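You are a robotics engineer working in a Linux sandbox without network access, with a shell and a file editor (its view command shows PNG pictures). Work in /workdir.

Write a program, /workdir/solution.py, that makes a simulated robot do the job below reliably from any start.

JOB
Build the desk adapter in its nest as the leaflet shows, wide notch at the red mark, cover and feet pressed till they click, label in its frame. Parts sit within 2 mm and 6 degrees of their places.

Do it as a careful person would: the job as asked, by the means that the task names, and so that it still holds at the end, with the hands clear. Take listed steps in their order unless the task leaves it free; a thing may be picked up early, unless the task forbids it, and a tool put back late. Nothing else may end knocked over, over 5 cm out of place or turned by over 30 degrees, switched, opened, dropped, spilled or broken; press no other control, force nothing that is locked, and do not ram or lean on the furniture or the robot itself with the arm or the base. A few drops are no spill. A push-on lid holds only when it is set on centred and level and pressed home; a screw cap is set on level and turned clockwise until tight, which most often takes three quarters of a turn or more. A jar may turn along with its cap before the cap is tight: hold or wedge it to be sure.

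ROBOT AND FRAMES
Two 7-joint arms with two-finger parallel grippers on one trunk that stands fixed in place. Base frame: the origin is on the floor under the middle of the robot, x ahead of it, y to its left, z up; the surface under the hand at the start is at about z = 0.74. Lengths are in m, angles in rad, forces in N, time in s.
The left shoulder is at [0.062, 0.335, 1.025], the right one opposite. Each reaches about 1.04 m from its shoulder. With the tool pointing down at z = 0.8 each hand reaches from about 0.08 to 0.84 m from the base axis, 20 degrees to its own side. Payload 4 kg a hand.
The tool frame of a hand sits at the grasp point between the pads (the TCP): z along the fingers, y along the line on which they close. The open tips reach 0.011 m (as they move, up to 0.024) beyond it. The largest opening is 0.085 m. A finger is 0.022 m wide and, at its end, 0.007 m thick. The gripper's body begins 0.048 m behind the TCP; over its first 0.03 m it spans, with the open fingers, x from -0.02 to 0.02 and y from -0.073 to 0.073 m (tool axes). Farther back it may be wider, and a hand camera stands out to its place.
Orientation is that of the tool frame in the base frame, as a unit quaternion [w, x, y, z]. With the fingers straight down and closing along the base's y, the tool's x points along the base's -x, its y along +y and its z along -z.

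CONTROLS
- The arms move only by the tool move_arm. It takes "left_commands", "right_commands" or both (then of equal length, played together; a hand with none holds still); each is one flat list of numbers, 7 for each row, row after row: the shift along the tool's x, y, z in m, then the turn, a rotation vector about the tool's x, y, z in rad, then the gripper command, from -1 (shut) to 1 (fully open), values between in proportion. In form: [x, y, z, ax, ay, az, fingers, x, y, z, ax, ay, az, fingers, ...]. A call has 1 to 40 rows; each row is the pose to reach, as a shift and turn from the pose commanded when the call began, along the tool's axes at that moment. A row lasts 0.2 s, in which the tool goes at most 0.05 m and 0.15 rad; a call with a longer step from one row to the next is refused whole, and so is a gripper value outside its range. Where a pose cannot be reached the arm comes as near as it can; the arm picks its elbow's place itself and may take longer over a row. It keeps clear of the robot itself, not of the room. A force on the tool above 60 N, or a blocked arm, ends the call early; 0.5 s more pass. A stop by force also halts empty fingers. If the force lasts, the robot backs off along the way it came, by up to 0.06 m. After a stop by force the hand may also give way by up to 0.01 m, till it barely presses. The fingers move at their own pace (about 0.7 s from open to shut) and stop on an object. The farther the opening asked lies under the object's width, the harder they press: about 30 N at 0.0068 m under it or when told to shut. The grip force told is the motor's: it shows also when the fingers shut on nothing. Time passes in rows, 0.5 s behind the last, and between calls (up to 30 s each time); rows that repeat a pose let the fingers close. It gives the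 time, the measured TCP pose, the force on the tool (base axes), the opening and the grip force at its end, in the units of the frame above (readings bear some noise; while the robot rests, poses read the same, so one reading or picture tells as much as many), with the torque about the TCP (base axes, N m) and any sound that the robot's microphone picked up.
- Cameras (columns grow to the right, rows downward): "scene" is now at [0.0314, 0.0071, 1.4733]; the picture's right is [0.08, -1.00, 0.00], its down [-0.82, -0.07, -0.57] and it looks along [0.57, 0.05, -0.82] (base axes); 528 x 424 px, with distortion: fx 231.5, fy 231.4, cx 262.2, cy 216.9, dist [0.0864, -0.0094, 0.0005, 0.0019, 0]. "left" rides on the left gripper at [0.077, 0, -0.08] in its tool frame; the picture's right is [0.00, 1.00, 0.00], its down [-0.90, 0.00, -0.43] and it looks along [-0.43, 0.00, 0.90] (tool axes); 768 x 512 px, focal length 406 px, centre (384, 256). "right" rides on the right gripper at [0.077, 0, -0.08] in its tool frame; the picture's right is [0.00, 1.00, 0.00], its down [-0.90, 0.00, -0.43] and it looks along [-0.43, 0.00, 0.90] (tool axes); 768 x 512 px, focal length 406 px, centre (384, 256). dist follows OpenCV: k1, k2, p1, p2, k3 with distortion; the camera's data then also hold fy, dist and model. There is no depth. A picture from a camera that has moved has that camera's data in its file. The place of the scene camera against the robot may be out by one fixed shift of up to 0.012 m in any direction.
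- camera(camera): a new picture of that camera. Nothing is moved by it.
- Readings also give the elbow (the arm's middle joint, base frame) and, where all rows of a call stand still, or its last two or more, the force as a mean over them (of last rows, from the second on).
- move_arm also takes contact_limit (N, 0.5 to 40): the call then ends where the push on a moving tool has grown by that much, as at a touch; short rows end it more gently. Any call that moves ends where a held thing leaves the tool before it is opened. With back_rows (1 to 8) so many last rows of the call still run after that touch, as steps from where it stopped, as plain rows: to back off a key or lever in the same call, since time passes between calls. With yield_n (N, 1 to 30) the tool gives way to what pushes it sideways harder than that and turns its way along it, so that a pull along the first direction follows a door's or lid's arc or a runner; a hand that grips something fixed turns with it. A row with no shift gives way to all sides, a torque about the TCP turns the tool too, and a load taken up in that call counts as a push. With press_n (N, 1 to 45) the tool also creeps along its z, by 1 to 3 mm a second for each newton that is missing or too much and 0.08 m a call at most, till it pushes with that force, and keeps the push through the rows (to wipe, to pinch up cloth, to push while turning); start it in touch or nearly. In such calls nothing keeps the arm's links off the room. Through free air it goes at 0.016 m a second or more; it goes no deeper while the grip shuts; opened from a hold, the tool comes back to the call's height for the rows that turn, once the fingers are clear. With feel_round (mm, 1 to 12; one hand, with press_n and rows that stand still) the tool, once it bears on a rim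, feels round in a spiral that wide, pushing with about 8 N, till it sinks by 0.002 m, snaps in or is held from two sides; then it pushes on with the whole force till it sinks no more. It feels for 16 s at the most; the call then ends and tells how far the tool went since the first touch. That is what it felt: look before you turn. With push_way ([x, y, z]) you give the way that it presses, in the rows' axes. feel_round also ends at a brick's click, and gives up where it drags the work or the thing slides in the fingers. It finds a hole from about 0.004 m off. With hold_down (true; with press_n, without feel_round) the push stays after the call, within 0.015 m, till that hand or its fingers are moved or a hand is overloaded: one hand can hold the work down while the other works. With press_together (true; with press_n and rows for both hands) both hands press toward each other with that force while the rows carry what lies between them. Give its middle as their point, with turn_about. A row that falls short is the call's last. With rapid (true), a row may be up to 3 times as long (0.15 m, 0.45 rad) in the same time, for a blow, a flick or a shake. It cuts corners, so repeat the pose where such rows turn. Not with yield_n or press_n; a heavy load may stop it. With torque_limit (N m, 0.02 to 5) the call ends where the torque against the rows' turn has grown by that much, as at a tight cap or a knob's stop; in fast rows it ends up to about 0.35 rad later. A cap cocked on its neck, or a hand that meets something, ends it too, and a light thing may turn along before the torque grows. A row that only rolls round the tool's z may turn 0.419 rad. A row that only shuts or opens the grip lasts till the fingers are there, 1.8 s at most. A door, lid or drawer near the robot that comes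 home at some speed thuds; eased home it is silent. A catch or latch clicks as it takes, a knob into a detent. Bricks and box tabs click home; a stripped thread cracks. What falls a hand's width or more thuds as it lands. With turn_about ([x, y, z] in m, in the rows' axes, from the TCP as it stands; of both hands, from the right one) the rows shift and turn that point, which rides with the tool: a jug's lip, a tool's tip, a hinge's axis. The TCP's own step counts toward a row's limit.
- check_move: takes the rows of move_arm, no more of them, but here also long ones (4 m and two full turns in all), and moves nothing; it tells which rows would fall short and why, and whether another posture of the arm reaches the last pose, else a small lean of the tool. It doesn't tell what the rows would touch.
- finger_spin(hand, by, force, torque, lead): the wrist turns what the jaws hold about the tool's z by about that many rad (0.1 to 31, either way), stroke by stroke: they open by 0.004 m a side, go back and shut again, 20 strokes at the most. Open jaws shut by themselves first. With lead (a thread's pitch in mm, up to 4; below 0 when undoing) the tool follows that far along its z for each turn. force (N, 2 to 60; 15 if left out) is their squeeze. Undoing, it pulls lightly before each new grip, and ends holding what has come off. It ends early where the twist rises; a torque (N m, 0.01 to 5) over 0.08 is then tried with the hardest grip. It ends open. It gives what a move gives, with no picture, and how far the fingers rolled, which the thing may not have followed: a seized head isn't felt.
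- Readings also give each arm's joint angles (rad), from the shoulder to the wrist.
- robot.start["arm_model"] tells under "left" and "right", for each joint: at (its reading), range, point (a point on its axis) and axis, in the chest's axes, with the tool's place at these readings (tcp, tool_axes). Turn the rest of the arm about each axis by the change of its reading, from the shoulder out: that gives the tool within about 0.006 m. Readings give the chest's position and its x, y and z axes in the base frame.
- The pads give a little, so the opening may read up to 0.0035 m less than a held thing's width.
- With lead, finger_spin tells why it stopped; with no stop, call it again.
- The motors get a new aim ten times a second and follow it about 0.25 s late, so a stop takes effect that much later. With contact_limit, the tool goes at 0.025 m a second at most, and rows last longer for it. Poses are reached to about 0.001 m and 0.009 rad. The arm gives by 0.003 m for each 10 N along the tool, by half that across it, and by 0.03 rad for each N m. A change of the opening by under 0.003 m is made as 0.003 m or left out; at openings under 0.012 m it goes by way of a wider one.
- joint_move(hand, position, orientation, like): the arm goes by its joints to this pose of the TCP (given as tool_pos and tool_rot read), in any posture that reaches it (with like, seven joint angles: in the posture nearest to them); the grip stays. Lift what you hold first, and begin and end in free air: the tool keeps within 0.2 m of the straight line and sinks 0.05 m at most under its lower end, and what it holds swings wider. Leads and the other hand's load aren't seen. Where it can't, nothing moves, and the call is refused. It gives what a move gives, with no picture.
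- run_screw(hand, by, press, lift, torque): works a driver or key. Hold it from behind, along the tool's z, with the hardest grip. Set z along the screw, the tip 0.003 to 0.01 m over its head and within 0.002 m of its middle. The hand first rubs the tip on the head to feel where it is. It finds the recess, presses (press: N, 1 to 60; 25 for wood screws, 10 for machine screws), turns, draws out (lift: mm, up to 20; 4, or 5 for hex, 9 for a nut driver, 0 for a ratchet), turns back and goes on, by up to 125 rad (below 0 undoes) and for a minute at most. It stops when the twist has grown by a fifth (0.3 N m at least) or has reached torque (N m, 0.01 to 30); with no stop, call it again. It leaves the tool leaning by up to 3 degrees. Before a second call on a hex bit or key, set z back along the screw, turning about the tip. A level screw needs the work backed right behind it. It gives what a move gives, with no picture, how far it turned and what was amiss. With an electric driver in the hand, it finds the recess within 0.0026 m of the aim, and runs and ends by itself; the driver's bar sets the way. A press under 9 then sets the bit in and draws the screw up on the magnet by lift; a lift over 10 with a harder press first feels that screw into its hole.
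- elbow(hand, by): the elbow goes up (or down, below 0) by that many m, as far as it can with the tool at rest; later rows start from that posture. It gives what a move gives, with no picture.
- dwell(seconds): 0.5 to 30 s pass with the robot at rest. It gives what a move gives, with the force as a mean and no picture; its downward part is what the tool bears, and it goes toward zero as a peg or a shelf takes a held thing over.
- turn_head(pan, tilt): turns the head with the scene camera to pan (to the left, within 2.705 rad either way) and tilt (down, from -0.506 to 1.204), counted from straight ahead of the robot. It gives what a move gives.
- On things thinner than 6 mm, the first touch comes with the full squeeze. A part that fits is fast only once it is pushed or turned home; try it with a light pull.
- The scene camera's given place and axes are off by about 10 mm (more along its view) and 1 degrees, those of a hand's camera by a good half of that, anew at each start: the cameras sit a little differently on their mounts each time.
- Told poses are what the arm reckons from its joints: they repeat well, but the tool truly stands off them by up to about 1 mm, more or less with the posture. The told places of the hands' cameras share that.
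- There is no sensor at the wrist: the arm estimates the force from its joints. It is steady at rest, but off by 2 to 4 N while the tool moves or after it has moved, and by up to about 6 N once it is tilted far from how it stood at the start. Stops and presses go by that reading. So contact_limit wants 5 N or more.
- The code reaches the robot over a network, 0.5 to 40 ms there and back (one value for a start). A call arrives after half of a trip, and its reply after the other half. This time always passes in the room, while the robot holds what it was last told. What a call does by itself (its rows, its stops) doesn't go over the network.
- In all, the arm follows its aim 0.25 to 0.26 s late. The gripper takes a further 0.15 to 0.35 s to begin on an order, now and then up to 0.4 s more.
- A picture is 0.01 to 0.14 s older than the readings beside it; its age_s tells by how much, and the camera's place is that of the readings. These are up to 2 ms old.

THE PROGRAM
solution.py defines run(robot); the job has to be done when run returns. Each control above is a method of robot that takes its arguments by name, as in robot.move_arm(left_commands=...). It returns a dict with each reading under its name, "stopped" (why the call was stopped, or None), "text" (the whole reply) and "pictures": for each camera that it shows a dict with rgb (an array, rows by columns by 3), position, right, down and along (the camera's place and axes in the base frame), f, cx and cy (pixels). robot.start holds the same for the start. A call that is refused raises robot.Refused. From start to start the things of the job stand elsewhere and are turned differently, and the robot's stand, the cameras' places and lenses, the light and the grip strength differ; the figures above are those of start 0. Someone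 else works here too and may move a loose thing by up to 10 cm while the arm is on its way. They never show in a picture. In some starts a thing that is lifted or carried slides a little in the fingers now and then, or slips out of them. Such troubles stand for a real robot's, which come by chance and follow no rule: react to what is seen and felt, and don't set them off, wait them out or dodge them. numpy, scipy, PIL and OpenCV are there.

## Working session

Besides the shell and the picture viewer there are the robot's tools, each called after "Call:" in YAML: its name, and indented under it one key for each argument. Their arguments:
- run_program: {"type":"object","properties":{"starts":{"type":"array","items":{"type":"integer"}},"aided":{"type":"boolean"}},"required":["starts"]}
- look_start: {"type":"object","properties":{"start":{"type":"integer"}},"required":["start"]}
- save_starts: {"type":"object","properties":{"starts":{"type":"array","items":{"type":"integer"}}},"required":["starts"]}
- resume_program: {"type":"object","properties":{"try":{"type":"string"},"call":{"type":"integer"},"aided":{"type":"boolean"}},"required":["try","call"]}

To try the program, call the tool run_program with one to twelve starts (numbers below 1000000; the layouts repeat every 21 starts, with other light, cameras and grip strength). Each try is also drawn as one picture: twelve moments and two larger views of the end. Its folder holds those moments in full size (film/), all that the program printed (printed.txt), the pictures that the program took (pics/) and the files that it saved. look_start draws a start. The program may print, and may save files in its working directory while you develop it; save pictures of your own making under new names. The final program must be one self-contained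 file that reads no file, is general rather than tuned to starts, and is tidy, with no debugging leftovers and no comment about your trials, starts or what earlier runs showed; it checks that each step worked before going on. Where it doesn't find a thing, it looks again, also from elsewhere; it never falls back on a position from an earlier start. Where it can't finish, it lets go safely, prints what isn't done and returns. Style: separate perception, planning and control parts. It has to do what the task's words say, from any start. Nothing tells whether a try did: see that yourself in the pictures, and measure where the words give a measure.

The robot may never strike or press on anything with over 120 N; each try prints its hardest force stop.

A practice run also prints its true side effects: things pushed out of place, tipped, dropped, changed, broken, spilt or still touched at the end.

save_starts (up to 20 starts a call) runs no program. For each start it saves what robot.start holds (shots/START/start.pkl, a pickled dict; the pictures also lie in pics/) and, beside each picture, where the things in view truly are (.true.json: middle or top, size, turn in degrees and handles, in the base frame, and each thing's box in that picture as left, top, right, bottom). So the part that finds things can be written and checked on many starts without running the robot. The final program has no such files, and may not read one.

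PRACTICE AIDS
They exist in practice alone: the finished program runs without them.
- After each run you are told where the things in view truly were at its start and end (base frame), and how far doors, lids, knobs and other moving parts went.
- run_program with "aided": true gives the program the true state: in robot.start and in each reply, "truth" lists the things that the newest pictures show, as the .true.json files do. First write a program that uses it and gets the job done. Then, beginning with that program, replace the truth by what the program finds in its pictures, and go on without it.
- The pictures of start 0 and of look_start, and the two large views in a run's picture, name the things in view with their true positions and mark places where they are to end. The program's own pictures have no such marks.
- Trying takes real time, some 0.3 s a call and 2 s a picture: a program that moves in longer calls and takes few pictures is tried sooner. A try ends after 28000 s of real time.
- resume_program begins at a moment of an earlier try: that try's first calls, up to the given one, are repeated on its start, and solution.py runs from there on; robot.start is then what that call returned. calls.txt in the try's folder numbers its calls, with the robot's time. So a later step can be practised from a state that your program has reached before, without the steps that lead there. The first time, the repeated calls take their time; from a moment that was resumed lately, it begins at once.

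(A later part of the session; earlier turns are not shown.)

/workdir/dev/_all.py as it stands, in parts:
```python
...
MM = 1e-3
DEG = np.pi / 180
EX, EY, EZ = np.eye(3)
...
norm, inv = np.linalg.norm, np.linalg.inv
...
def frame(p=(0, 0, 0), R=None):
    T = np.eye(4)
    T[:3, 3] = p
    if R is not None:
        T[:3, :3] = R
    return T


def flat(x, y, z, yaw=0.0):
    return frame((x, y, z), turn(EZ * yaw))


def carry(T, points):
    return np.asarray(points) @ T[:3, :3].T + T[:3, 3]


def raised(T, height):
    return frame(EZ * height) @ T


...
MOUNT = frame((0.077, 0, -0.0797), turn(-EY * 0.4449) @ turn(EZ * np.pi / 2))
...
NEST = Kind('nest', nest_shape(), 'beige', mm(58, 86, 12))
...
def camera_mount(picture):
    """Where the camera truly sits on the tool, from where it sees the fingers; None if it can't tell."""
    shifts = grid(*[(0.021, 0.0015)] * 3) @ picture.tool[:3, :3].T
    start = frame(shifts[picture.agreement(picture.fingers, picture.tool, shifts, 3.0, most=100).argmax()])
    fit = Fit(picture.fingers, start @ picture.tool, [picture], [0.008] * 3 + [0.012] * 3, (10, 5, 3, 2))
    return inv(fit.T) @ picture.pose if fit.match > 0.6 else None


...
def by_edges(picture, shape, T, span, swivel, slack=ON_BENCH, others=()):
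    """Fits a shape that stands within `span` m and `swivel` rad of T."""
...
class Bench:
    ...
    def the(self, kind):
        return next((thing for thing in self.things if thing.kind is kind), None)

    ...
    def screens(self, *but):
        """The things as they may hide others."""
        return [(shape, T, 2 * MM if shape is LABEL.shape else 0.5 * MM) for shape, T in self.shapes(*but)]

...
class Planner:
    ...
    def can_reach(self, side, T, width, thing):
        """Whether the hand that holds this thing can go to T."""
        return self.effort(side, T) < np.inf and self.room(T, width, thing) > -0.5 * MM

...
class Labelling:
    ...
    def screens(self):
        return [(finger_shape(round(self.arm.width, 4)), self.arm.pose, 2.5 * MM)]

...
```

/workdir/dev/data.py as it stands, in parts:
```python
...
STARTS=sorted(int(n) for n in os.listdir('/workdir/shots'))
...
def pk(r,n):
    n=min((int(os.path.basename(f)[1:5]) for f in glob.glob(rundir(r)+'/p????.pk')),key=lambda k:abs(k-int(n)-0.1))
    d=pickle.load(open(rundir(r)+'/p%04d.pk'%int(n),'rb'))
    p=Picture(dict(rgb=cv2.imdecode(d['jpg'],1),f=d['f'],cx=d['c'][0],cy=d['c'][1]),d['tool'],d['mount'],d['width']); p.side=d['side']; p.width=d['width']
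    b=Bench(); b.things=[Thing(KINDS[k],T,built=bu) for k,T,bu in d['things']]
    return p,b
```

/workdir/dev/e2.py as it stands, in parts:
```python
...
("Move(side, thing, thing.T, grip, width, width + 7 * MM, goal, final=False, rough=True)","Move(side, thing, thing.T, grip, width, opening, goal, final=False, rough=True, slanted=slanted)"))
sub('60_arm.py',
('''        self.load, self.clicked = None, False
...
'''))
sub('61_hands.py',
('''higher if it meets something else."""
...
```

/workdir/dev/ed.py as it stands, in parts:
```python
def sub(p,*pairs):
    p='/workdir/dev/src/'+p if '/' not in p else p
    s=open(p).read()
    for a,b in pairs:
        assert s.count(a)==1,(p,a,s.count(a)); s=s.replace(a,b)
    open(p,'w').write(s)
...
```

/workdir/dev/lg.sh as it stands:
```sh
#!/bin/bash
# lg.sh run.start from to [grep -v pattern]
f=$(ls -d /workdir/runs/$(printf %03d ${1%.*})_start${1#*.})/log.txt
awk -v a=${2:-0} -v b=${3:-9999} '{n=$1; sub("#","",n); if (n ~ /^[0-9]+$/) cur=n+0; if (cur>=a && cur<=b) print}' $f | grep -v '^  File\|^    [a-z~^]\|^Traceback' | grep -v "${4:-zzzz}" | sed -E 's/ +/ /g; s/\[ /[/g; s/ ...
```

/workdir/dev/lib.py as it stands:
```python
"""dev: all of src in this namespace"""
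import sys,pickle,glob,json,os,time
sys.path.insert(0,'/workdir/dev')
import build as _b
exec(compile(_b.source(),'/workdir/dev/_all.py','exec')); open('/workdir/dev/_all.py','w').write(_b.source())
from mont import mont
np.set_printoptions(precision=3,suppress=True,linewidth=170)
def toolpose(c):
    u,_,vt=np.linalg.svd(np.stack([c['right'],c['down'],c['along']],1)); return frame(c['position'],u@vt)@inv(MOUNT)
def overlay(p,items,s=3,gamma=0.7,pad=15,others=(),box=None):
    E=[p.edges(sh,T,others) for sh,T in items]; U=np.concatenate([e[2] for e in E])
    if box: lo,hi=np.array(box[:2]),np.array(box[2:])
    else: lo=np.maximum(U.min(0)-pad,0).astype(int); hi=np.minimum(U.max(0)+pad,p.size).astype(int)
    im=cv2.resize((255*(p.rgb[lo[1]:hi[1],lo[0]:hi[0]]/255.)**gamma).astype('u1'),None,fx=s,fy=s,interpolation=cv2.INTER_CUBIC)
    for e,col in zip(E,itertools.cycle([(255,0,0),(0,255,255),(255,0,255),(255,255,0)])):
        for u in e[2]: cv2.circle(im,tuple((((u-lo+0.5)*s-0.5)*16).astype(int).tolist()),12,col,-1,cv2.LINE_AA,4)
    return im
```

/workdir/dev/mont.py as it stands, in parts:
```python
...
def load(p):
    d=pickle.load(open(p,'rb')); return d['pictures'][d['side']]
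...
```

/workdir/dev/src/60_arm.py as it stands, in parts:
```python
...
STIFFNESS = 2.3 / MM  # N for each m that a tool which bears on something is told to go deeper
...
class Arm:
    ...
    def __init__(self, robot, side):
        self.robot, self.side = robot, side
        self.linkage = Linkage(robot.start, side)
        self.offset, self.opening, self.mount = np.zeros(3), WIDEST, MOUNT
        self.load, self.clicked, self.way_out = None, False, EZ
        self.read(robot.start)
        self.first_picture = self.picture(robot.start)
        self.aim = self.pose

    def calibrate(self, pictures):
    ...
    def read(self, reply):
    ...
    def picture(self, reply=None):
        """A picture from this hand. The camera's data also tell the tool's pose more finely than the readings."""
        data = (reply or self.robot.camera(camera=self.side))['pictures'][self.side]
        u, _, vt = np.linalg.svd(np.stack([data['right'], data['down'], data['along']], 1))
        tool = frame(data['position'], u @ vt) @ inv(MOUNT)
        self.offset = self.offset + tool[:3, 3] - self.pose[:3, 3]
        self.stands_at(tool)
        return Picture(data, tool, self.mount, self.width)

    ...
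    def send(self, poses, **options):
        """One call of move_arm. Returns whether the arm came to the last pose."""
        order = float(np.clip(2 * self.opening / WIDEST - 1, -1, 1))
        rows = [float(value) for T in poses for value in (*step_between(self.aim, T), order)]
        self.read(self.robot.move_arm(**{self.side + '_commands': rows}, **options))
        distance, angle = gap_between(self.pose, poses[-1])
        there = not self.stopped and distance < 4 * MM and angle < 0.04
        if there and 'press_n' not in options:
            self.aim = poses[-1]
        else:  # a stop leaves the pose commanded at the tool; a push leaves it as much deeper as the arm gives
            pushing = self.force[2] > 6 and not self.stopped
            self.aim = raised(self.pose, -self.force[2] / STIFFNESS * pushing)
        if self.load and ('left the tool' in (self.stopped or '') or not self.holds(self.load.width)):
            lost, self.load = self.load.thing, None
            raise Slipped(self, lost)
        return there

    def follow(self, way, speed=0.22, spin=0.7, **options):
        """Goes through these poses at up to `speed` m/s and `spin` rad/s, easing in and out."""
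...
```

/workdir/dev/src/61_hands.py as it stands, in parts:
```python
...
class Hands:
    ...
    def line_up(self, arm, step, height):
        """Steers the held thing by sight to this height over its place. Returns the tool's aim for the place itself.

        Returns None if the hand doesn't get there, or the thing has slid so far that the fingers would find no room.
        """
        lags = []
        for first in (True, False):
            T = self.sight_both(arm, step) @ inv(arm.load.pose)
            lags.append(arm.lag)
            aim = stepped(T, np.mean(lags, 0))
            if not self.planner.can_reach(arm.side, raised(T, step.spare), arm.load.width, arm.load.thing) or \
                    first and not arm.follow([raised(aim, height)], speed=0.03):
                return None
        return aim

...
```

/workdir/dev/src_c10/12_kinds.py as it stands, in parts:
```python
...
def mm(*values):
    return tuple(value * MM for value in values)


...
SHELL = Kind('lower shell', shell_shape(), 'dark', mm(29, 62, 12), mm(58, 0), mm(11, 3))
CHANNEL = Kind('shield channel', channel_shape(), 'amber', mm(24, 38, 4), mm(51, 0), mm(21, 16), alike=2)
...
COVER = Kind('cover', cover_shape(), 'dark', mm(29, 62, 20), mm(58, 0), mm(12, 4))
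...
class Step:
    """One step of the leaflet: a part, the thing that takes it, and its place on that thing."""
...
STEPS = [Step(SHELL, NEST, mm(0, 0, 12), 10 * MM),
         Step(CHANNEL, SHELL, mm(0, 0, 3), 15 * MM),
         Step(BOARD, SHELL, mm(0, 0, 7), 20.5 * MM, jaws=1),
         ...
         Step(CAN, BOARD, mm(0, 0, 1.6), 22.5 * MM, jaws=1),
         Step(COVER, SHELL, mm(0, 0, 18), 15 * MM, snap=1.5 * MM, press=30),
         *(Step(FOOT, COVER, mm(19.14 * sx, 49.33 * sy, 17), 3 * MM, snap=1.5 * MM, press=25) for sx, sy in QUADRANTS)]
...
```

View /workdir/dev/v.png

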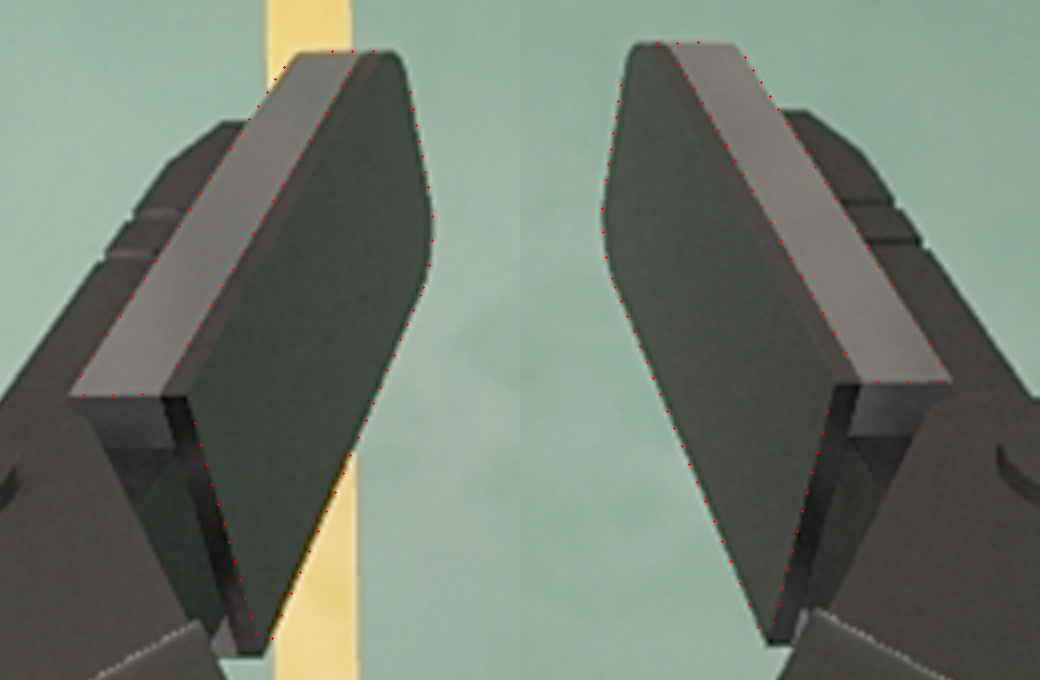

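```bash
cd /workdir/dev; W=170 ./lg.sh 58.171 0 200 | head -90; cat > t30.py <<'EOF'
from data import *
np.set_printoptions(precision=2,suppress=True,linewidth=150)
st=lambda s:np.r_[s[:3]*1e3,s[3:]/DEG]
ML=pk('58.171',85)[0]; 
for n in (5,7,9,12,37,41,85,108,117,125,145,166,193,269,305,346):
    p,b=pk('58.171',n)
    if n<15: p.pose=p.tool@camera_mount(p)
    T=flat(.661,.085,.740,-np.pi/2); r=[]
    for z in (-6,-3,0,3):
        f=by_edges(p,NEST.shape,raised(T,z*MM),4*MM,0,(3*MM,3*MM,3*MM,.002,.002,.01),b.screens(b.the(NEST)) if b.the(NEST) else [])
        r.append('%s m%.2f'%(np.round(f.T[:3,3]*1e3,1),f.match))
    print(n,p.side,np.round(p.eye*1e3),*r,len(f.shares))
EOF
python t30.py
```

```text
 14 25 mount left True [1.3 4.1 -14.1 -0.2 0.1 0.3]
 14 25 mount right True [0.3 3.8 12.4 0.1 0.2 0.1]
 14 25 survey nest [659.9 85.2 735.5] y-90 t0 s0.9 m0.18; feeder [528.9 354.6 739.1] y-80 t0 s0.8 m0.33; cover [488.3 196.4 737.7] y-6 t0 s0.8 m0.00; shell [792.7 -208.5 
 14 25 === STEP 0 lower shell
 16 48 close True shell [792.9 -208.3 740.1] y-165 t0 s0.8 m0.11
 16 48 plan ('RAKE', 'right', array([0.78, -0.21, 0.7]), array([0.69, -0.22, 0.7]))
 19 55 probe True F [0.6 -1.8 0.] end [0.5 0.4 0.3]
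 20 59 probe True F [0.7 -0.8 -0.1] end [0.4 -0.2 1.2]
 24 64 ABOUT shell [714.9 -224.0 739.7] y-172 t0 s0.8 m0.08
 28 72 close True shell [714.9 -224.3 739.8] y-172 t0 s0.7 m0.10
 28 72 plan ('right', 'final', 'lean 8/8 roll 0 head 0 open 16')
 32 77 probe True F [1.2 -0.1 -0.5] end [0.6 0.0 0.2]
 34 79 held m0.5 [-0.0 -0.0 -0.3 0.2 -0.1 0.0] marks 299
 35 80 pick True w 58.0 shell [715.1 -224.1 755.7] y-172 t0 s0.7 m0.10
 37 84 NEST NOT SEEN
 37 84 miss [0.1 0.2 25.7 0.1 -0.0 0.0] lag [-0.2 0.1 -0.7] k0.8 base [0. 0. -0.]
 39 85 NEST NOT SEEN
 39 85 miss [-0.0 0.5 16.2 0.1 -0.0 -0.0] lag [-0.8 0.0 -0.0] k0.8 base [0. 0. -0.]
 #40 {'contact_limit': 7}  touch
 40 88 probe False F [-0.7 -0.4 2.] end [0.4 0.5 6.8]
 41 88 NEST NOT SEEN
 41 88 miss [-0.4 -0.4 4.8 0.0 -0.0 -0.0] lag [0.3 0.1 -0.3] k0.8 base [0. 0. -0.]
 43 89 NEST NOT SEEN
 43 89 miss [-0.1 -0.2 8.3 -0.1 -0.0 -0.0] lag [0.1 0.5 -0.5] k0.8 base [0. 0. -0.]
 45 90 NEST NOT SEEN
 45 90 miss [-0.1 -0.2 8.2 -0.1 -0.0 -0.0] lag [0.3 0.3 -0.9] k0.8 base [0. 0. -0.]
 #46 {'contact_limit': 7}  touch
 46 92 probe False F [-1.7 -1.7 1.8] end [-0.5 -0.4 7.5]
 47 92 NEST NOT SEEN
 47 92 miss [0.0 -0.0 4.8 -0. 0.0 -0.0] lag [-0.2 0.1 -0.0] k0.8 base [0. 0. -0.]
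 #48 {'press_n': 13, 'feel_round': 2}   [0.0, 0.0001, -0.0003]
 49 109 SLID m0.6 [-0.1 0.0 -0.3 -0.2 0.1 0.3] marks 316
 49 109 NEST NOT SEEN
 49 109 miss [-0.3 -0.4 4.5 0.2 0.2 0.4] lag [0.1 0.0 -3.3] k0.4 base [0. 0. -0.]
 #50 {'press_n': 13, 'feel_round': 2}   [-0.0009, -0.0004, 0.0]
 51 126 NEST NOT SEEN
 51 126 miss [0.1 -1.2 4.6 0.2 0.1 -0.1] lag [0.0 -0.1 -3.0] k0.9 base [0. 0. -0.]
 53 127 NEST NOT SEEN
 53 127 miss [0.1 -1.1 4.7 0.3 0.1 -0.1] lag [0.0 -0.1 2.9] k0.9 base [0. 0. -0.]
 55 128 NEST NOT SEEN
 55 128 miss [0.1 -1.2 6.9 0.0 -0.0 -0.1] lag [1.3 0.0 4.] k0.9 base [0. 0. -0.]
 #56 {'contact_limit': 7}  touch
 56 130 probe False F [-0.4 1.6 0.3] end [-2.0 0. 2.8]
 57 130 NEST NOT SEEN
 57 130 miss [0.2 -1.3 4.5 0.2 0.1 -0.1] lag [0.1 0.2 -0.3] k0.9 base [0. 0. -0.]
 #58 {'press_n': 13, 'feel_round': 2}   [0.0012, 0.0003, 0.0] |  it sank and bears again, or is held from two sides
 59 136 NEST NOT SEEN
 59 136 miss [-0.0 -0.0 4.4 -0.3 -0.0 -0.1] lag [-0.0 -0.1 0.1] k0.7 base [0. 0. -0.]
 #60 {'press_n': 13, 'feel_round': 2}   [-0.0007, -0.0005, -0.0005]
 61 153 SLID m0.5 [-0.2 0.0 -0.7 0.0 0.6 -0.0] marks 306
 61 153 NEST NOT SEEN
 61 153 miss [-0.4 -0.9 4.8 0.3 -0.0 -0.5] lag [-0.2 -0.1 -0.2] k0.0 base [0. 0. -0.]
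 63 154 NEST NOT SEEN
 63 154 miss [-0.5 -1.1 5.1 0.6 -0.1 -0.7] lag [0.0 -0.2 2.7] k0.8 base [0. 0. -0.]
 65 155 NEST NOT SEEN
 65 155 miss [-0.2 -1.0 8.3 -0.1 0.0 -0.7] lag [1.1 -0.4 2.6] k0.9 base [0. 0. -0.]
 #66 {'contact_limit': 7}  touch
 66 157 probe False F [1.7 0.4 1.8] end [-1.8 0.4 3.9]
 67 157 NEST NOT SEEN
 67 157 miss [-0.0 -1.5 4.6 0.1 -0.0 -0.5] lag [0.3 0.0 -0.0] k0.9 base [0. 0. -0.]
 #68 {'press_n': 13, 'feel_round': 2}   [0.001, 0.0005, -0.0007]
 69 174 SLID m0.5 [0.0 0.0 -0.6 0.2 0.5 -1.6] marks 294
 69 174 NEST NOT SEEN
 69 174 miss [-0.1 -0.4 4.5 0.2 -0.0 -0.6] lag [-0.4 0.0 -3.6] k0.3 base [0. 0. -0.]
 #70 {'press_n': 13, 'feel_round': 2}   [0.0002, 0.0, -0.0016]
 71 192 NEST NOT SEEN
 71 192 miss [-0.1 -0.3 2.8 0.0 -0.0 -3.7] lag [0.1 0.2 -3.5] k0.1 base [0. 0. -0.]
 73 193 NEST NOT SEEN
 73 193 miss [-0.3 -0.3 3.1 0.0 0.4 -3.7] lag [0.1 0.2 2.7] k0.1 base [0. 0. -0.]
 75 196 set_in False click False
 75 196 ASIDE
 77 200 SLID m0.5 [-0.5 0.0 -1.3 0.2 0.4 -0.8] marks 317
 #79 {'contact_limit': 5}  touch
 79 204 probe False F [0.5 -1.4 1.6] end [0.7 -1.2 2.1]
 85 212 close True shell [415.4 -60.5 739.5] y-0 t0 s0.8 m0.10
 85 212 plan ('left', 'final', 'lean -0/-0 roll -0 head 0 open 16')
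 91 225 probe True F [2. 0.2 3.9] end [-1.6 -1.1 -1.2]
 93 227 held m0.6 [-0.4 0.0 0.5 -0.0 -0.1 -0.2] marks 406
 94 229 pick True w 58.0 shell [417.7 -63.7 750.2] y-0 t0 s0.8 m0.10
 96 232 miss [-0.6 -2.0 24.5 0.1 0.1 0.1] lag [3.8 -0.7 0.4] k0.8 base [0. 0. 0.]
 98 236 set_in False click False
 98 236 ASIDE
 102 242 probe True F [1.3 0.2 2.4] end [1.5 -0.6 -0.2]
 108 250 close True shell [401.9 -52.4 735.4] y-0 t0 s0.9 m0.12
 108 250 plan ('left', 'final', 'lean 0/-0 roll -0 head 0 open 16')
 112 257 probe True F [1.4 -1.1 2.7] end [1.7 -0.9 -0.2]
 114 259 held m0.6 [-0.1 0.0 0.0 0.1 -0.0 0.1] marks 405
 115 260 pick True w 58.0 shell [404.2 -54.9 750.7] y-0 t0 s0.9 m0.12
 117 264 miss [0.4 0.2 25.2 0.2 -0.2 -0.2] lag [-0.3 0.2 -0.1] k0.8 base [-0. 0. 0.]
 119 265 miss [0.2 -0.4 16.9 -0.2 0.1 -0.2] lag [0.1 0.4 0.0] k0.8 base [0. -0. 0.]
5 left [ 714.  298. 1128.] [660.3  84.9 734.2] m0.88 [660.3  84.9 734.3] m0.88 [660.3  84.9 734.3] m0.88 [660.3  85.  734.4] m0.88 656
7 left [ 473.  278. 1128.] [660.8  85.1 733.8] m0.85 [660.8  85.1 733.8] m0.85 [660.8  85.1 733.9] m0.85 [660.7  85.2 733.9] m0.85 488
9 left [ 594.   58. 1128.] [660.1  85.3 734.4] m0.90 [660.1  85.3 734.4] m0.90 [660.1  85.3 734.4] m0.90 [660.1  85.3 734.4] m0.90 859
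12 right [ 716. -180. 1103.] [658.8  85.3 739.1] m0.71 [658.8  85.3 739.1] m0.71 [658.8  85.3 739.1] m0.71 [658.8  85.3 739.2] m0.71 745
37 right [717.  85. 877.] [660.3  87.6 736.3] m0.43 [660.   87.  737.7] m0.46 [659.3  85.6 740.7] m0.70 [659.3  85.6 740.7] m0.70 402
41 right [716.  86. 855.] [659.7  87.9 736.3] m0.36 [659.3  84.6 738.4] m0.43 [659.1  85.6 740.4] m0.72 [659.   86.1 741.2] m0.43 317
85 right [317. -61. 870.] [662.   87.2 733. ] m0.31 [670.7  90.3 734.1] m0.60 [658.   86.6 739.4] m0.54 [654.   90.3 743. ] m0.48 75
108 left [518. -56. 889.] [657.3  81.3 734. ] m0.00 [657.4  81.4 737. ] m0.00 [657.4  81.4 740. ] m0.00 [657.4  81.4 743. ] m0.00 0
117 left [738.  85. 894.] [658.6  85.4 735.4] m0.74 [658.6  85.4 735.5] m0.74 [658.5  84.9 737. ] m0.50 [658.4  87.1 740.1] m0.37 461
125 left [738.  85. 916.] [658.2  85.4 735.2] m0.87 [658.2  85.4 735.2] m0.88 [658.2  85.4 735.2] m0.87 [658.2  84.1 739.4] m0.41 705
145 left [708.  84. 954.] [659.5  85.5 735. ] m0.91 [659.5  85.5 735. ] m0.91 [662.   84.5 739. ] m0.51 [658.6  86.9 740.9] m0.48 721
166 left [660.   6. 931.] [660.3  87.8 735. ] m0.79 [660.3  87.8 735. ] m0.79 [660.3  87.8 735. ] m0.78 [661.6  86.1 737.6] m0.38 620
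193 right [650.  86. 931.] [659.2  85.9 740.3] m0.87 [659.2  85.9 740.4] m0.87 [659.2  85.9 740.4] m0.87 [659.2  85.9 740.4] m0.87 424
269 left [777.  84. 945.] [658.7  85.5 735.1] m0.86 [658.7  85.5 735.1] m0.86 [658.7  85.5 735.2] m0.86 [665.1  83.7 741.7] m0.48 771
305 left [659.  23. 954.] [660.5  87.2 734.8] m0.87 [660.5  87.2 734.8] m0.87 [660.5  87.2 734.8] m0.87 [658.6  84.7 739.4] m0.44 630
346 left [660.   7. 935.] [660.2  87.8 734.9] m0.79 [660.2  87.9 734.9] m0.81 [660.2  87.9 734.9] m0.81 [659.9  87.5 735.6] m0.52 639
```

```bash
cd /workdir/dev; cat > t32.py <<'EOF'
import pickle,glob,numpy as np
np.set_printoptions(precision=2,suppress=True,linewidth=150)
for f in sorted(glob.glob('/workdir/runs/0[45]*/snap00.pk'))[-22:]:
    d=pickle.load(open(f,'rb')); print(f.split('/')[3],*[(k,a['offset']*1e3) for k,a in d['arms'].items()],[np.round(T[:3,3]*1e3,1) for n,T,*_ in d['things'] if n=='nest'])
EOF
python t32.py; ls /workdir/runs/058_start171 | grep -v '^p0\|^p1\|snap'; head -30 /workdir/runs/058_start171/calls.txt | cut -c1-200
```

```text
048_start148 ('left', array([ 0.06,  0.77, -0.43])) ('right', array([-1.16,  0.11,  0.14])) [array([659.3, -14.7, 739.4])]
048_start149 ('left', array([-0.8 ,  0.08, -0.47])) ('right', array([-0.18, -0.64,  0.25])) [array([609.6,  85.4, 740. ])]
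048_start152 ('left', array([-0.6 ,  0.12, -0.28])) ('right', array([-0.11, -0.66,  0.23])) [array([609.7, 135.2, 739. ])]
048_start153 ('left', array([ 0.71,  0.15, -0.34])) ('right', array([-0.81,  0.56, -0.17])) [array([611.5, -14.1, 739.1])]
048_start154 ('left', array([-0.55,  0.76, -0.22])) ('right', array([-0.15, -0.62,  0.31])) [array([609.9, 186.5, 739.5])]
048_start164 ('left', array([-0.17,  0.79, -0.48])) ('right', array([-1.19, -0.02,  0.09])) [array([659.8,  35.5, 738.9])]
058_start162 ('left', array([-0.55, -0.4 , -0.26])) ('right', array([ 0.48, -0.62,  0.06])) [array([610.3,  85. , 739.9])]
058_start163 ('left', array([ 0.6 ,  0.1 , -0.14])) ('right', array([-0.35,  1.11, -0.09])) [array([660.7,  35.9, 739.9])]
058_start168 ('left', array([-0.68, -0.11, -0.01])) ('right', array([ 0.09, -0.7 ,  0.29])) [array([610.1,  84.4, 739.5])]
058_start171 ('left', array([ 0.33,  0.03, -5.48])) ('right', array([-1.07,  0.81,  0.01])) [array([660. ,  85.2, 735.5])]
058_start178 ('left', array([ 0.62,  0.24, -0.41])) ('right', array([-0.29,  0.36, -0.25])) [array([610.8, -14.3, 739. ])]
058_start185 ('left', array([-0.54, -0.33, -0.23])) ('right', array([ 0.15, -0.7 ,  0.11])) [array([660.2,  34.9, 740.3])]
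calls.txt
film
film.png
log.txt
pics
printed.txt
solution.py
1 4.8 s move_arm
2 6.1 s move_arm
3 10.9 s move_arm
4 12.2 s move_arm
5 12.2 s camera
6 14.4 s move_arm
7 14.4 s camera
8 16.8 s move_arm
9 16.8 s camera
10 19.8 s move_arm
11 22.9 s move_arm
12 22.9 s camera
13 25.1 s move_arm
14 25.1 s camera
15 48.1 s move_arm
16 48.1 s camera
17 51.2 s move_arm
18 52.7 s move_arm
19 54.7 s move_arm
20 58.8 s move_arm
21 60.0 s move_arm
22 61.7 s move_arm
23 63.5 s move_arm
24 63.5 s camera
25 66.5 s move_arm
26 66.6 s camera
27 71.6 s move_arm
28 71.6 s camera
29 73.8 s move_arm
30 73.8 s camera
```

Call:
save_starts:
  starts: [171]

```text
shots/171: start.pkl, pics/000_scene.true.json, pics/000_right.true.json, pics/000_left.true.json
```

```bash
cd /workdir/dev; cat > t33.py <<'EOF'
from data import *
np.set_printoptions(precision=2,suppress=True,linewidth=150)
for n in STARTS:
    s=pickle.load(open(f'/workdir/shots/{n}/start.pkl','rb')); r=[]
    for k in('left','right'):
        w,x,y,z=s[k+'_tool_rot']; T=frame(s[k+'_tool_pos'],Rotation.from_quat([x,y,z,w]).as_matrix()); c=s['pictures'][k]
        C=frame(c['position'],np.stack([c['right'],c['down'],c['along']],1)); D=inv(T)@C
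        r+=[D[:3,3]*1e3,Rotation.from_matrix(MOUNT[:3,:3].T@D[:3,:3]).as_rotvec()/DEG,c['f']]
    print(n,*r)
print(s['text'][:1500]); print({k:v for k,v in s['pictures']['left'].items() if k!='rgb'})
EOF
python t33.py
```

```text
0 [ 77.34  -0.2  -79.65] [-0.02  0.05  0.02] 406.4 [ 76.5  -0.7 -79.9] [-0.05  0.06 -0.04] 406.4
1 [ 76.76   0.25 -79.35] [-0.11  0.03  0.01] 406.4 [ 77.24   0.4  -80.05] [-0.05  0.07  0.01] 406.4
2 [ 77.     0.25 -79.2 ] [ 0.03 -0.08  0.04] 406.4 [ 77.6  -0.7 -79.9] [ 0.06 -0.01  0.  ] 406.4
3 [ 76.54   0.45 -79.85] [0.03 0.04 0.09] 406.4 [ 77.4   0.1 -79.8] [-0.03  0.1   0.09] 406.4
4 [ 77.3  -0.6 -79.3] [-0.05  0.03  0.01] 406.4 [ 76.   0. -80.] [-0.08  0.05  0.  ] 406.4
5 [ 77.4   0.  -79.8] [0.01 0.06 0.1 ] 406.4 [ 76.64  -0.59 -80.05] [0.05 0.01 0.08] 406.4
6 [ 76.5    0.14 -79.4 ] [-0.13  0.05  0.03] 406.4 [ 77.84   0.4  -79.96] [-0.07 -0.04  0.07] 406.4
7 [ 77.4    0.31 -79.6 ] [ 0.07  0.06 -0.01] 406.4 [ 77.04  -0.11 -79.75] [0.07 0.02 0.05] 406.4
8 [ 76.94  -0.4  -79.65] [ 0.12 -0.06 -0.03] 406.4 [ 76.4  -0.1 -79.8] [ 0.06 -0.06 -0.01] 406.4
9 [ 76.9   -0.26 -79.7 ] [-0.02  0.06  0.11] 406.4 [ 76.64   0.31 -79.95] [ 0.06 -0.    0.08] 406.4
10 [ 76.8  -0.7 -79.3] [-0.    0.11 -0.02] 406.4 [ 76.34   0.41 -79.85] [-0.02  0.06  0.01] 406.4
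11 [ 77.44   0.4  -79.55] [ 0.03  0.02 -0.15] 406.4 [ 77.1  -0.7 -80. ] [ 0.04  0.08 -0.13] 406.4
12 [ 77.1  -0.1 -79.5] [-0.03 -0.02  0.  ] 406.4 [ 76.7  -0.4 -80.2] [-0.04 -0.06  0.05] 406.4
13 [ 77.4   -0.15 -79.4 ] [-0.13  0.07 -0.02] 406.4 [ 76.3  -0.2 -79.7] [-0.06  0.12 -0.05] 406.4
14 [ 76.54  -0.54 -79.85] [ 0.04 -0.07 -0.07] 406.4 [ 76.3    0.31 -79.8 ] [ 0.02 -0.07 -0.02] 406.4
15 [ 76.3   0.5 -79.1] [-0.02  0.11 -0.02] 406.4 [ 77.6   0.7 -79.7] [ 0.02  0.16 -0.05] 406.4
16 [ 76.7   0.4 -79.6] [-0.04 -0.04  0.02] 406.4 [ 77.5  -0.1 -80. ] [-0.07  0.01  0.12] 406.4
17 [ 77.3  -0.3 -79.5] [-0.03 -0.06  0.02] 406.4 [ 76.1  -0.2 -79.9] [-0.01 -0.06 -0.01] 406.4
18 [ 77.5  -0.9 -79.3] [ 0.04  0.06 -0.04] 406.4 [ 76.   -0.2 -80. ] [ 0.01  0.03 -0.  ] 406.4
19 [ 77.14   0.45 -79.85] [ 0.16 -0.04  0.05] 406.4 [ 77.5  -0.3 -79.8] [ 0.13 -0.02  0.03] 406.4
20 [ 76.6   0.4 -79.4] [-0.06  0.03 -0.11] 406.4 [ 77.24   0.41 -80.05] [-0.01 -0.03 -0.12] 406.4
21 [ 76.1    0.41 -77.5 ] [ 0.04 -0.13  0.15] 406.4 [ 77.4   -0.41 -80.  ] [ 0.06 -0.01  0.11] 406.4
22 [ 77.64   0.6  -79.36] [ 0.01 -0.08 -0.06] 406.4 [ 76.9   -0.76 -79.9 ] [-0.07 -0.05 -0.01] 406.4
25 [ 77.3    0.35 -79.5 ] [ 0.   -0.02 -0.07] 406.4 [ 77.1  -0.8 -79.7] [ 0.    0.01 -0.06] 406.4
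29 [ 76.9   0.6 -79.6] [-0.05 -0.    0.08] 406.4 [ 77.6   0.3 -79.8] [-0.04  0.06  0.07] 406.4
30 [ 76.3   0.5 -79.3] [ 0.04  0.04 -0.02] 406.4 [ 77.4    0.31 -79.7 ] [0.06 0.02 0.04] 406.4
31 [ 76.7   -0.05 -79.4 ] [ 0.07  0.04 -0.03] 406.4 [ 76.9   0.6 -80. ] [ 0.02  0.08 -0.14] 406.4
32 [ 76.4   -0.15 -79.3 ] [-0.01  0.03  0.01] 406.4 [ 77.04   0.75 -79.95] [ 0.08  0.08 -0.03] 406.4
33 [ 77.4   0.1 -79.8] [-0.09  0.04 -0.09] 406.4 [ 77.2   -0.83 -79.9 ] [-0.02 -0.06 -0.14] 406.4
34 [ 77.5    0.55 -79.5 ] [-0.01  0.01  0.09] 406.4 [ 77.1  -0.6 -79.9] [-0.05  0.06  0.01] 406.4
35 [ 77.74  -0.2  -79.46] [-0.08 -0.02  0.05] 406.4 [ 76.7  -0.6 -79.9] [-0.1  -0.02  0.  ] 406.4
36 [ 77.2    0.39 -79.2 ] [ 0.03 -0.06  0.07] 406.4 [ 77.34  -0.41 -79.85] [ 0.09 -0.08  0.02] 406.4
37 [ 76.6   0.7 -79.4] [ 0.03  0.02 -0.08] 406.4 [ 77.68   0.35 -79.91] [ 0.12  0.02 -0.15] 406.4
38 [ 77.2  -0.4 -79.3] [-0.04  0.02 -0.11] 406.4 [ 76.44  -0.34 -79.85] [ 0.02 -0.   -0.13] 406.4
39 [ 77.26   0.2  -79.35] [-0.03 -0.07 -0.05] 406.4 [ 77.26  -1.   -80.05] [-0.02 -0.07 -0.05] 406.4
40 [ 77.54   0.36 -79.55] [ 0.07 -0.01 -0.01] 406.4 [ 76.6  -0.7 -79.8] [ 0.07  0.05 -0.04] 406.4
41 [ 76.6  -0.5 -79.6] [-0.05  0.08 -0.04] 406.4 [ 76.64   0.31 -80.05] [-0.08  0.06  0.08] 406.4
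46 [ 77.56   0.   -79.45] [ 0.05 -0.03 -0.03] 406.4 [ 76.6   -0.47 -79.9 ] [ 0.09 -0.01 -0.02] 406.4
67 [ 77.14   0.65 -79.65] [-0.02 -0.06  0.04] 406.4 [ 77.3   -0.41 -79.9 ] [-0.07  0.02 -0.03] 406.4
171 [ 74.2    0.45 -74.7 ] [ 0.05 -0.03  0.03] 406.4 [ 77.7   0.3 -79.9] [ 0.07 -0.   -0.05] 406.4
clock: 0.0
left_tool_pos: [0.4432, 0.1234, 1.083]
left_tool_rot: [0.0, -0.001, 1.0, 0.0]
left_wrist_force: [0.0, 0.0, 0.0]
left_ft_torque: [0.0, 0.0, 0.0]
left_width: 0.0853
left_gripper_force: 0.1
left_joint angles: [0.122, 0.346, -0.541, 1.372, 0.176, 1.473, 2.485]
left_elbow: [0.1991, 0.3187, 1.4219]
right_tool_pos: [0.4647, -0.2817, 1.0808]
right_tool_rot: [0.0, 0.0, 1.0, 0.0]
right_wrist_force: [0.0, 0.0, 0.0]
right_ft_torque: [0.0, 0.0, 0.0]
right_width: 0.0853
right_gripper_force: 0.0
right_joint angles: [-0.71, 0.599, -1.461, 1.454, 0.595, 1.606, 2.438]
right_elbow: [0.2289, -0.489, 1.3758]
chest position: [0.0001, 0.0001, 1.0248]
chest axes: [[1.0, 0.0004, 0.0], [-0.0004, 1.0, 0.0], [0.0, 0.0, 1.0]]
head pan, tilt: [0.175, 0.913]
{'position': array([0.37, 0.12, 1.16]), 'right': array([-0.,  1., -0.]), 'down': array([0.9 , 0.  , 0.43]), 'along': array([ 0.43,  0.  , -0.9 ]), 'f': 406.4, 'cx': 384.0, 'cy': 256.0, 'age_s': 0.028}
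```

```bash
cd /workdir/dev; cp -r src src_c11; python - <<'EOF'
from ed import *
sub('60_arm.py',
("""        self.read(robot.start)
        self.first_picture""","""        self.read(robot.start)
        told = carry(inv(self.pose @ MOUNT), np.array(robot.start['pictures'][side]['position']))
        self.told_mount = MOUNT @ frame(EZ * told[2])  # the told place varies along the line of sight
        self.first_picture"""),
("u @ vt) @ inv(MOUNT)","u @ vt) @ inv(self.told_mount)"),
("""        self.read(self.robot.move_arm(**{self.side + '_commands': rows}, **options))
""","""        reply = self.robot.move_arm(**{self.side + '_commands': rows}, **options)
        self.read(reply)
"""),
("""        if there and 'press_n' not in options:
            self.aim = poses[-1]
        else:  # a stop leaves the pose commanded at the tool; a push leaves it as much deeper as the arm gives
            pushing = self.force[2] > 6 and not self.stopped
            self.aim = raised(self.pose, -self.force[2] / STIFFNESS * pushing)
""","""        if self.stopped or 'out of reach' in reply['text']:  # that leaves the pose commanded at the tool
            self.aim = self.pose
        elif 'contact_limit' in options or there and 'press_n' not in options:
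            self.aim = poses[-1]
        else:  # a push leaves it as much deeper as the arm gives
            self.aim = raised(self.pose, -max(0, self.force[2]) / STIFFNESS)
"""))
sub('61_hands.py',
("""        for first in (True, False):
            T = self.sight_both""","""        for _ in range(5):
            T = self.sight_both"""),
("""            if not self.planner.can_reach(arm.side, raised(T, step.spare), arm.load.width, arm.load.thing) or \\
                    first and not arm.follow([raised(aim, height)], speed=0.03):
                return None
        return aim
""","""            if not self.planner.can_reach(arm.side, raised(T, step.spare), arm.load.width, arm.load.thing):
                return None
            if len(lags) == 2:
                return aim
            if not arm.follow([raised(aim, height)], speed=0.03):
                lags.clear()
        return None
"""))
sub('12_kinds.py',("Step(CHANNEL, SHELL, mm(0, 0, 3)","Step(CHANNEL, SHELL, mm(0, -0.4, 3)"),("Step(COVER, SHELL, mm(0, 0, 18)","Step(COVER, SHELL, mm(0, -0.2, 18)"))
EOF
python build.py tail.py hooks.py m1.py; cat build.py; W=150 ./lg.sh 58.171 120 2000 'NEST NOT\|miss\|probe\|#' | cut -c1-130 | head -120
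```

```text
2605 lines
"""python build.py [tail.py]: joins src/*.py (and a dev tail) into solution.py"""
import sys,glob
def source(): return '\n\n'.join(open(f).read().rstrip('\n')+'\n' for f in sorted(glob.glob('/workdir/dev/src/*.py')))
if __name__=='__main__':
    s=source()+''.join('\n\n'+open(t).read() for t in sys.argv[1:])
    compile(s,'solution.py','exec'); open('/workdir/solution.py','w').write(s); print(s.count('\n'),'lines')
 123 271 set_in True click False
 125 273 inspect True [0.0 0.3 0.0 0.0 -0.0 -0.1] m0.8 free [0.0 0.3 0.1 0.0 -0.0 -0.1] m0.8 tint 0.98/32
 125 273 === STEP 1 shield channel
 127 274 close True channel [783.9 42.9 738.5] y87 t0 s0.7 m1.00
 127 274 plan ('left', 'final', 'lean 15/15 roll -0 head -0 open 16')
 133 281 held m0.7 [-0.3 0. 1.7 -0.0 0.0 -0.0] marks 126
 134 282 pick True w 50.8 channel [784.9 43.2 750.0] y-93 t0 s0.7 m1.00
 143 293 set_in True click False
 145 295 inspect True [0.0 0.0 0.4 -0.0 -0. 0.0] m0.7 free [0.0 1.8 1.6 3.5 -0.1 0.1] m0.8 tint 0.71/43
 145 295 === STEP 2 circuit board
 148 301 close True board [493.3 -147.6 740.2] y-49 t0 s0.8 m0.26
 148 301 plan ('left', 'final', 'lean 0/0 roll -0 head -90 open 16')
 155 313 held m0.6 [-1.1 0.1 2.3 0.4 -0.1 -0.4] marks 128
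 156 314 pick True w 30.7 board [492.5 -146.4 750.8] y-50 t1 s0.8 m0.26
 164 326 set_in True click False
 166 328 inspect True [-0.0 0.1 0.0 0.2 0.0 0.1] m0.6 free [0.7 0.5 1.3 1.8 0.1 -0.3] m0.7 tint 1.00/29
 166 328 === STEP 3 output block
 168 330 close True block [797.2 -60.8 739.0] y-52 t0 s0.8 m0.23
 168 330 plan ('right', 'final', 'lean 15/15 roll 0 head -0 open 16')
 176 344 held m0.5 [0.3 -0.2 -0.4 0.1 -0.0 -0.0] marks 59
 177 345 pick True w 15.9 block [795.4 -61.8 754.7] y-54 t0 s0.8 m0.23
 179 347 SLID m0.7 [-0.2 0.2 1.8 -0.0 0.1 0.0] marks 67
 191 359 set_in True click False
 193 360 inspect True [-0.5 -0.2 0.0 -0.0 0.0 -0.2] m0.8 free [-1.2 0.3 2.1 -0.2 1.9 -0.4] m0.8 tint 0.85/22
 193 360 === STEP 4 inlet
 195 363 close True inlet [558. -241.3 739.9] y-147 t0 s0.7 m0.17
 195 363 plan ('left', 'final', 'lean 15/15 roll 0 head -0 open 16')
 204 377 held m0.4 [0.7 -0.0 0.1 -0. -0.1 0.0] marks 120
 205 379 pick True w 24.1 inlet [560.3 -242.3 755.2] y-146 t0 s0.7 m0.17
 225 429 set_in False click False
 225 429 ASIDE
 233 445 close True inlet [460. -18.6 739.3] y0 t0 s0.7 m0.24
 233 445 plan ('left', 'final', 'lean 8/8 roll -0 head -0 open 16')
 239 451 held m0.6 [-0.5 -0.0 1.5 0.0 0.2 0.0] marks 135
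 240 453 pick True w 24.1 inlet [459.8 -19.4 753.7] y0 t0 s0.7 m0.24
 267 524 set_in True click False
 269 525 inspect True [0.3 -0.1 0.0 -0.0 0.0 -0.0] m0.6 free [-0.2 -0.5 0.2 -1.1 1.6 -0.9] m0.7 tint 1.00/26
 269 525 === STEP 5 thermal pad
 271 527 close True pad [658.9 249.4 740.1] y-8 t0 s0.7 m1.00
 271 527 plan None
 273 552 close True pad [658.9 249.5 740.1] y-8 t0 s0.7 m1.00
 273 552 plan None
 275 574 close True pad [664.7 248.1 758.0] y-7 t0 s0.7 m1.00
 275 574 plan ('left', 'final', 'lean -0/-0 roll -0 head -90 open 16')
 282 583 pick False w 23.2 pad [664.4 248.1 757.6] y-8 t0 s0.7 m1.00
 286 588 close True pad [663.7 248.9 756.5] y-9 t2 s0.8 m1.00
 286 588 plan ('left', 'final', 'lean 9/8 roll -1 head -90 open 16')
 294 598 held m0.8 [-0.0 0.0 0.6 -0. 0.2 0.0] marks 43
 295 599 pick True w 24.1 pad [664.0 248.7 770.9] y-99 t2 s0.8 m1.00
 303 608 set_in True click False
 305 609 inspect True [-1.2 0.3 0.0 0. 0. 0.4] m0.9 free [-1.6 0.4 -0.1 1.9 -4.0 0.5] m0.9 tint 1.00/16
 305 609 === STEP 6 shield can
 309 613 close True can [474.8 46.9 735.0] y19 t1 s0.7 m0.19
 309 613 plan ('left', 'final', 'lean 0/-0 roll 1 head -90 open 16')
 315 624 held m0.7 [0.0 0.0 -0.3 0.0 -0.0 0.0] marks 100
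 316 626 pick True w 34.8 can [472.9 44.2 750.7] y19 t0 s0.7 m0.19
 320 633 set_in False click False
 320 633 ASIDE
 328 647 close True can [455.8 -20.3 739.6] y-1 t0 s0.7 m0.13
 328 647 plan ('left', 'final', 'lean 0/0 roll -0 head -90 open 16')
 334 654 held m0.6 [-0.0 0.4 1.5 -0.1 0. 0.1] marks 81
 335 655 pick True w 34.8 can [456.1 -19.9 751.5] y0 t0 s0.7 m0.13
 344 668 set_in True click False
 346 670 inspect True [-0.8 0.4 0.1 0.0 0.0 -0.2] m0.9 free [-2.8 0.4 2.0 0.0 5.1 -0.1] m0.8 tint 1.00/16
 346 670 === STEP 7 cover
 350 674 notch 1.82
 353 680 notch -0.06
 353 680 close True cover [488.6 197.3 734.9] y174 t0 s0.9 m1.76
 353 680 plan ('left', 'final', 'lean 0/-0 roll -0 head 0 open 16')
 361 693 held m0.8 [0.1 -0.0 -0.2 0.0 0.1 -0.0] marks 244
 362 695 SLIP cover [489.3 198.8 750.8] y174 t0 s0.9 m1.76
 365 698 ABOUT cover [488.9 197.4 735.7] y175 t0 s0.9 m0.00
 371 706 notch 0.73
 373 711 notch 0.14
 373 711 close True cover [485.7 196.2 735.2] y175 t0 s0.8 m0.87
 373 711 plan ('left', 'final', 'lean 0/-0 roll -0 head 0 open 16')
 381 724 held m0.8 [-0.0 -0.0 -0.1 -0.1 -0.1 -0.3] marks 254
 382 725 pick True w 58.0 cover [489.5 199.3 750.5] y174 t0 s0.8 m0.87
 386 732 set_in False click False
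 386 732 ASIDE
 400 752 notch 1.94
 403 758 notch 1.17
 403 758 close True cover [416.7 -47.3 735.5] y-0 t0 s0.8 m3.11
 403 758 plan ('left', 'final', 'lean 0/-0 roll 0 head 0 open 16')
 411 770 held m0.8 [0.0 -0.0 -0.0 0.0 -0.1 -0.0] marks 257
 412 772 pick True w 58.0 cover [420.1 -49.7 749.0] y-0 t0 s0.8 m3.11
 424 783 SLID m0.8 [0. -0.0 -0.1 0.1 1.0 -0.0] marks 257
 426 789 SLID m0.8 [-0.0 -0. -0.2 0.1 -1.0 -0.0] marks 249
 429 807 set_in True click True
 431 808 inspect True [-0.5 -0.4 -0.2 -0. -0.0 0.9] m0.9 free [-0.4 -0.4 -0.3 -0.0 -0.0 0.9] m0.9 tint 0.94/36
 431 808 === STEP 8 rubber foot
 433 810 close True foot [562.9 114.0 739.0] y2 t0 s0.8 m0.13
 433 810 plan ('left', 'final', 'lean 22/22 roll -0 head -22 open 16')
 441 822 pick False w 12.5 foot [563.2 114.3 739.0] y-89 t0 s0.8 m0.13
 445 829 close True foot [563.3 115.7 738.5] y-87 t0 s0.8 m0.13
 445 829 plan ('right', 'final', 'lean -22/-22 roll 0 head -112 open 16')
 454 846 held m0.2 [0.4 -0. -0.0 -0. -0.0 0.] marks 60
 455 848 pick True w 12.5 foot [563.8 115.2 750.4] y93 t0 s0.8 m0.13
 467 868 set_in True click False
 469 870 inspect False [-0.2 1.7 2.6 0. 0. -0.] m0.8 free [-0.2 3.1 4.0 0.4 0.2 -0.1] m0.8 tint 1.00/16
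 472 878 inspect True [-0.1 -0.4 0.9 -0.0 -0.0 0.] m0.5 free [-3.2 -1.6 1.6 -5.6 11.6 -0.4] m0.4 tint 1.00/16
 477 888 PRESS True
 479 890 inspect True [-0.4 -0.3 0.9 -0. 0. -0.] m0.8 free [-1.2 -0.6 2.8 -0.7 0.4 -0.1] m0.8 tint 1.00/16
 479 890 === STEP 9 rubber foot
 481 892 close True foot [528. 29.0 739.2] y-1 t0 s0.8 m0.10
 481 892 plan ('left', 'final', 'lean 8/8 roll -0 head -44 open 16')
 489 903 pick False w 11.9 foot [528.1 28.5 738.9] y-44 t0 s0.8 m0.10
 493 908 close True foot [530.0 27.7 740.9] y-123 t42 s0.7 m0.11
 493 908 plan ('left', 'final', 'lean 22/-20 roll -0 head 113 open 16')
 501 920 pick False w 10.7 foot [529.9 28.0 740.7] y-122 t42 s0.7 m0.11
 503 923 close True foot [618.6 363.1 751.8] y-4 t180 s0.8 m0.07
 503 923 plan ('left', 'relay', 'lean 0/0 roll -0 head 1 open 16')
 509 939 held m0.4 [0.4 -0.0 0.7 -0. 0.1 -0.] marks 67
 510 941 pick True w 12.5 foot [618.6 363.0 766.3] y-117 t180 s0.8 m0.07
 520 955 close True foot [459.3 -5.1 751.5] y-44 t180 s0.9 m0.17
 520 955 plan ('right', 'relay', 'lean 50/-40 roll -0 head 91 open 16')
 529 981 held m0.6 [0.3 -0.0 -0.5 -0.0 0.0 -0.0] marks 52
 530 982 pick True w 11.9 foot [458.1 -3.8 767.2] y-3 t180 s0.9 m0.17
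 540 998 close True foot [455.4 1.5 746.6] y3 t90 s0.8 m0.17
 540 998 plan ('right', 'relay', 'lean 20/-28 roll -0 head 1 open 16')
```

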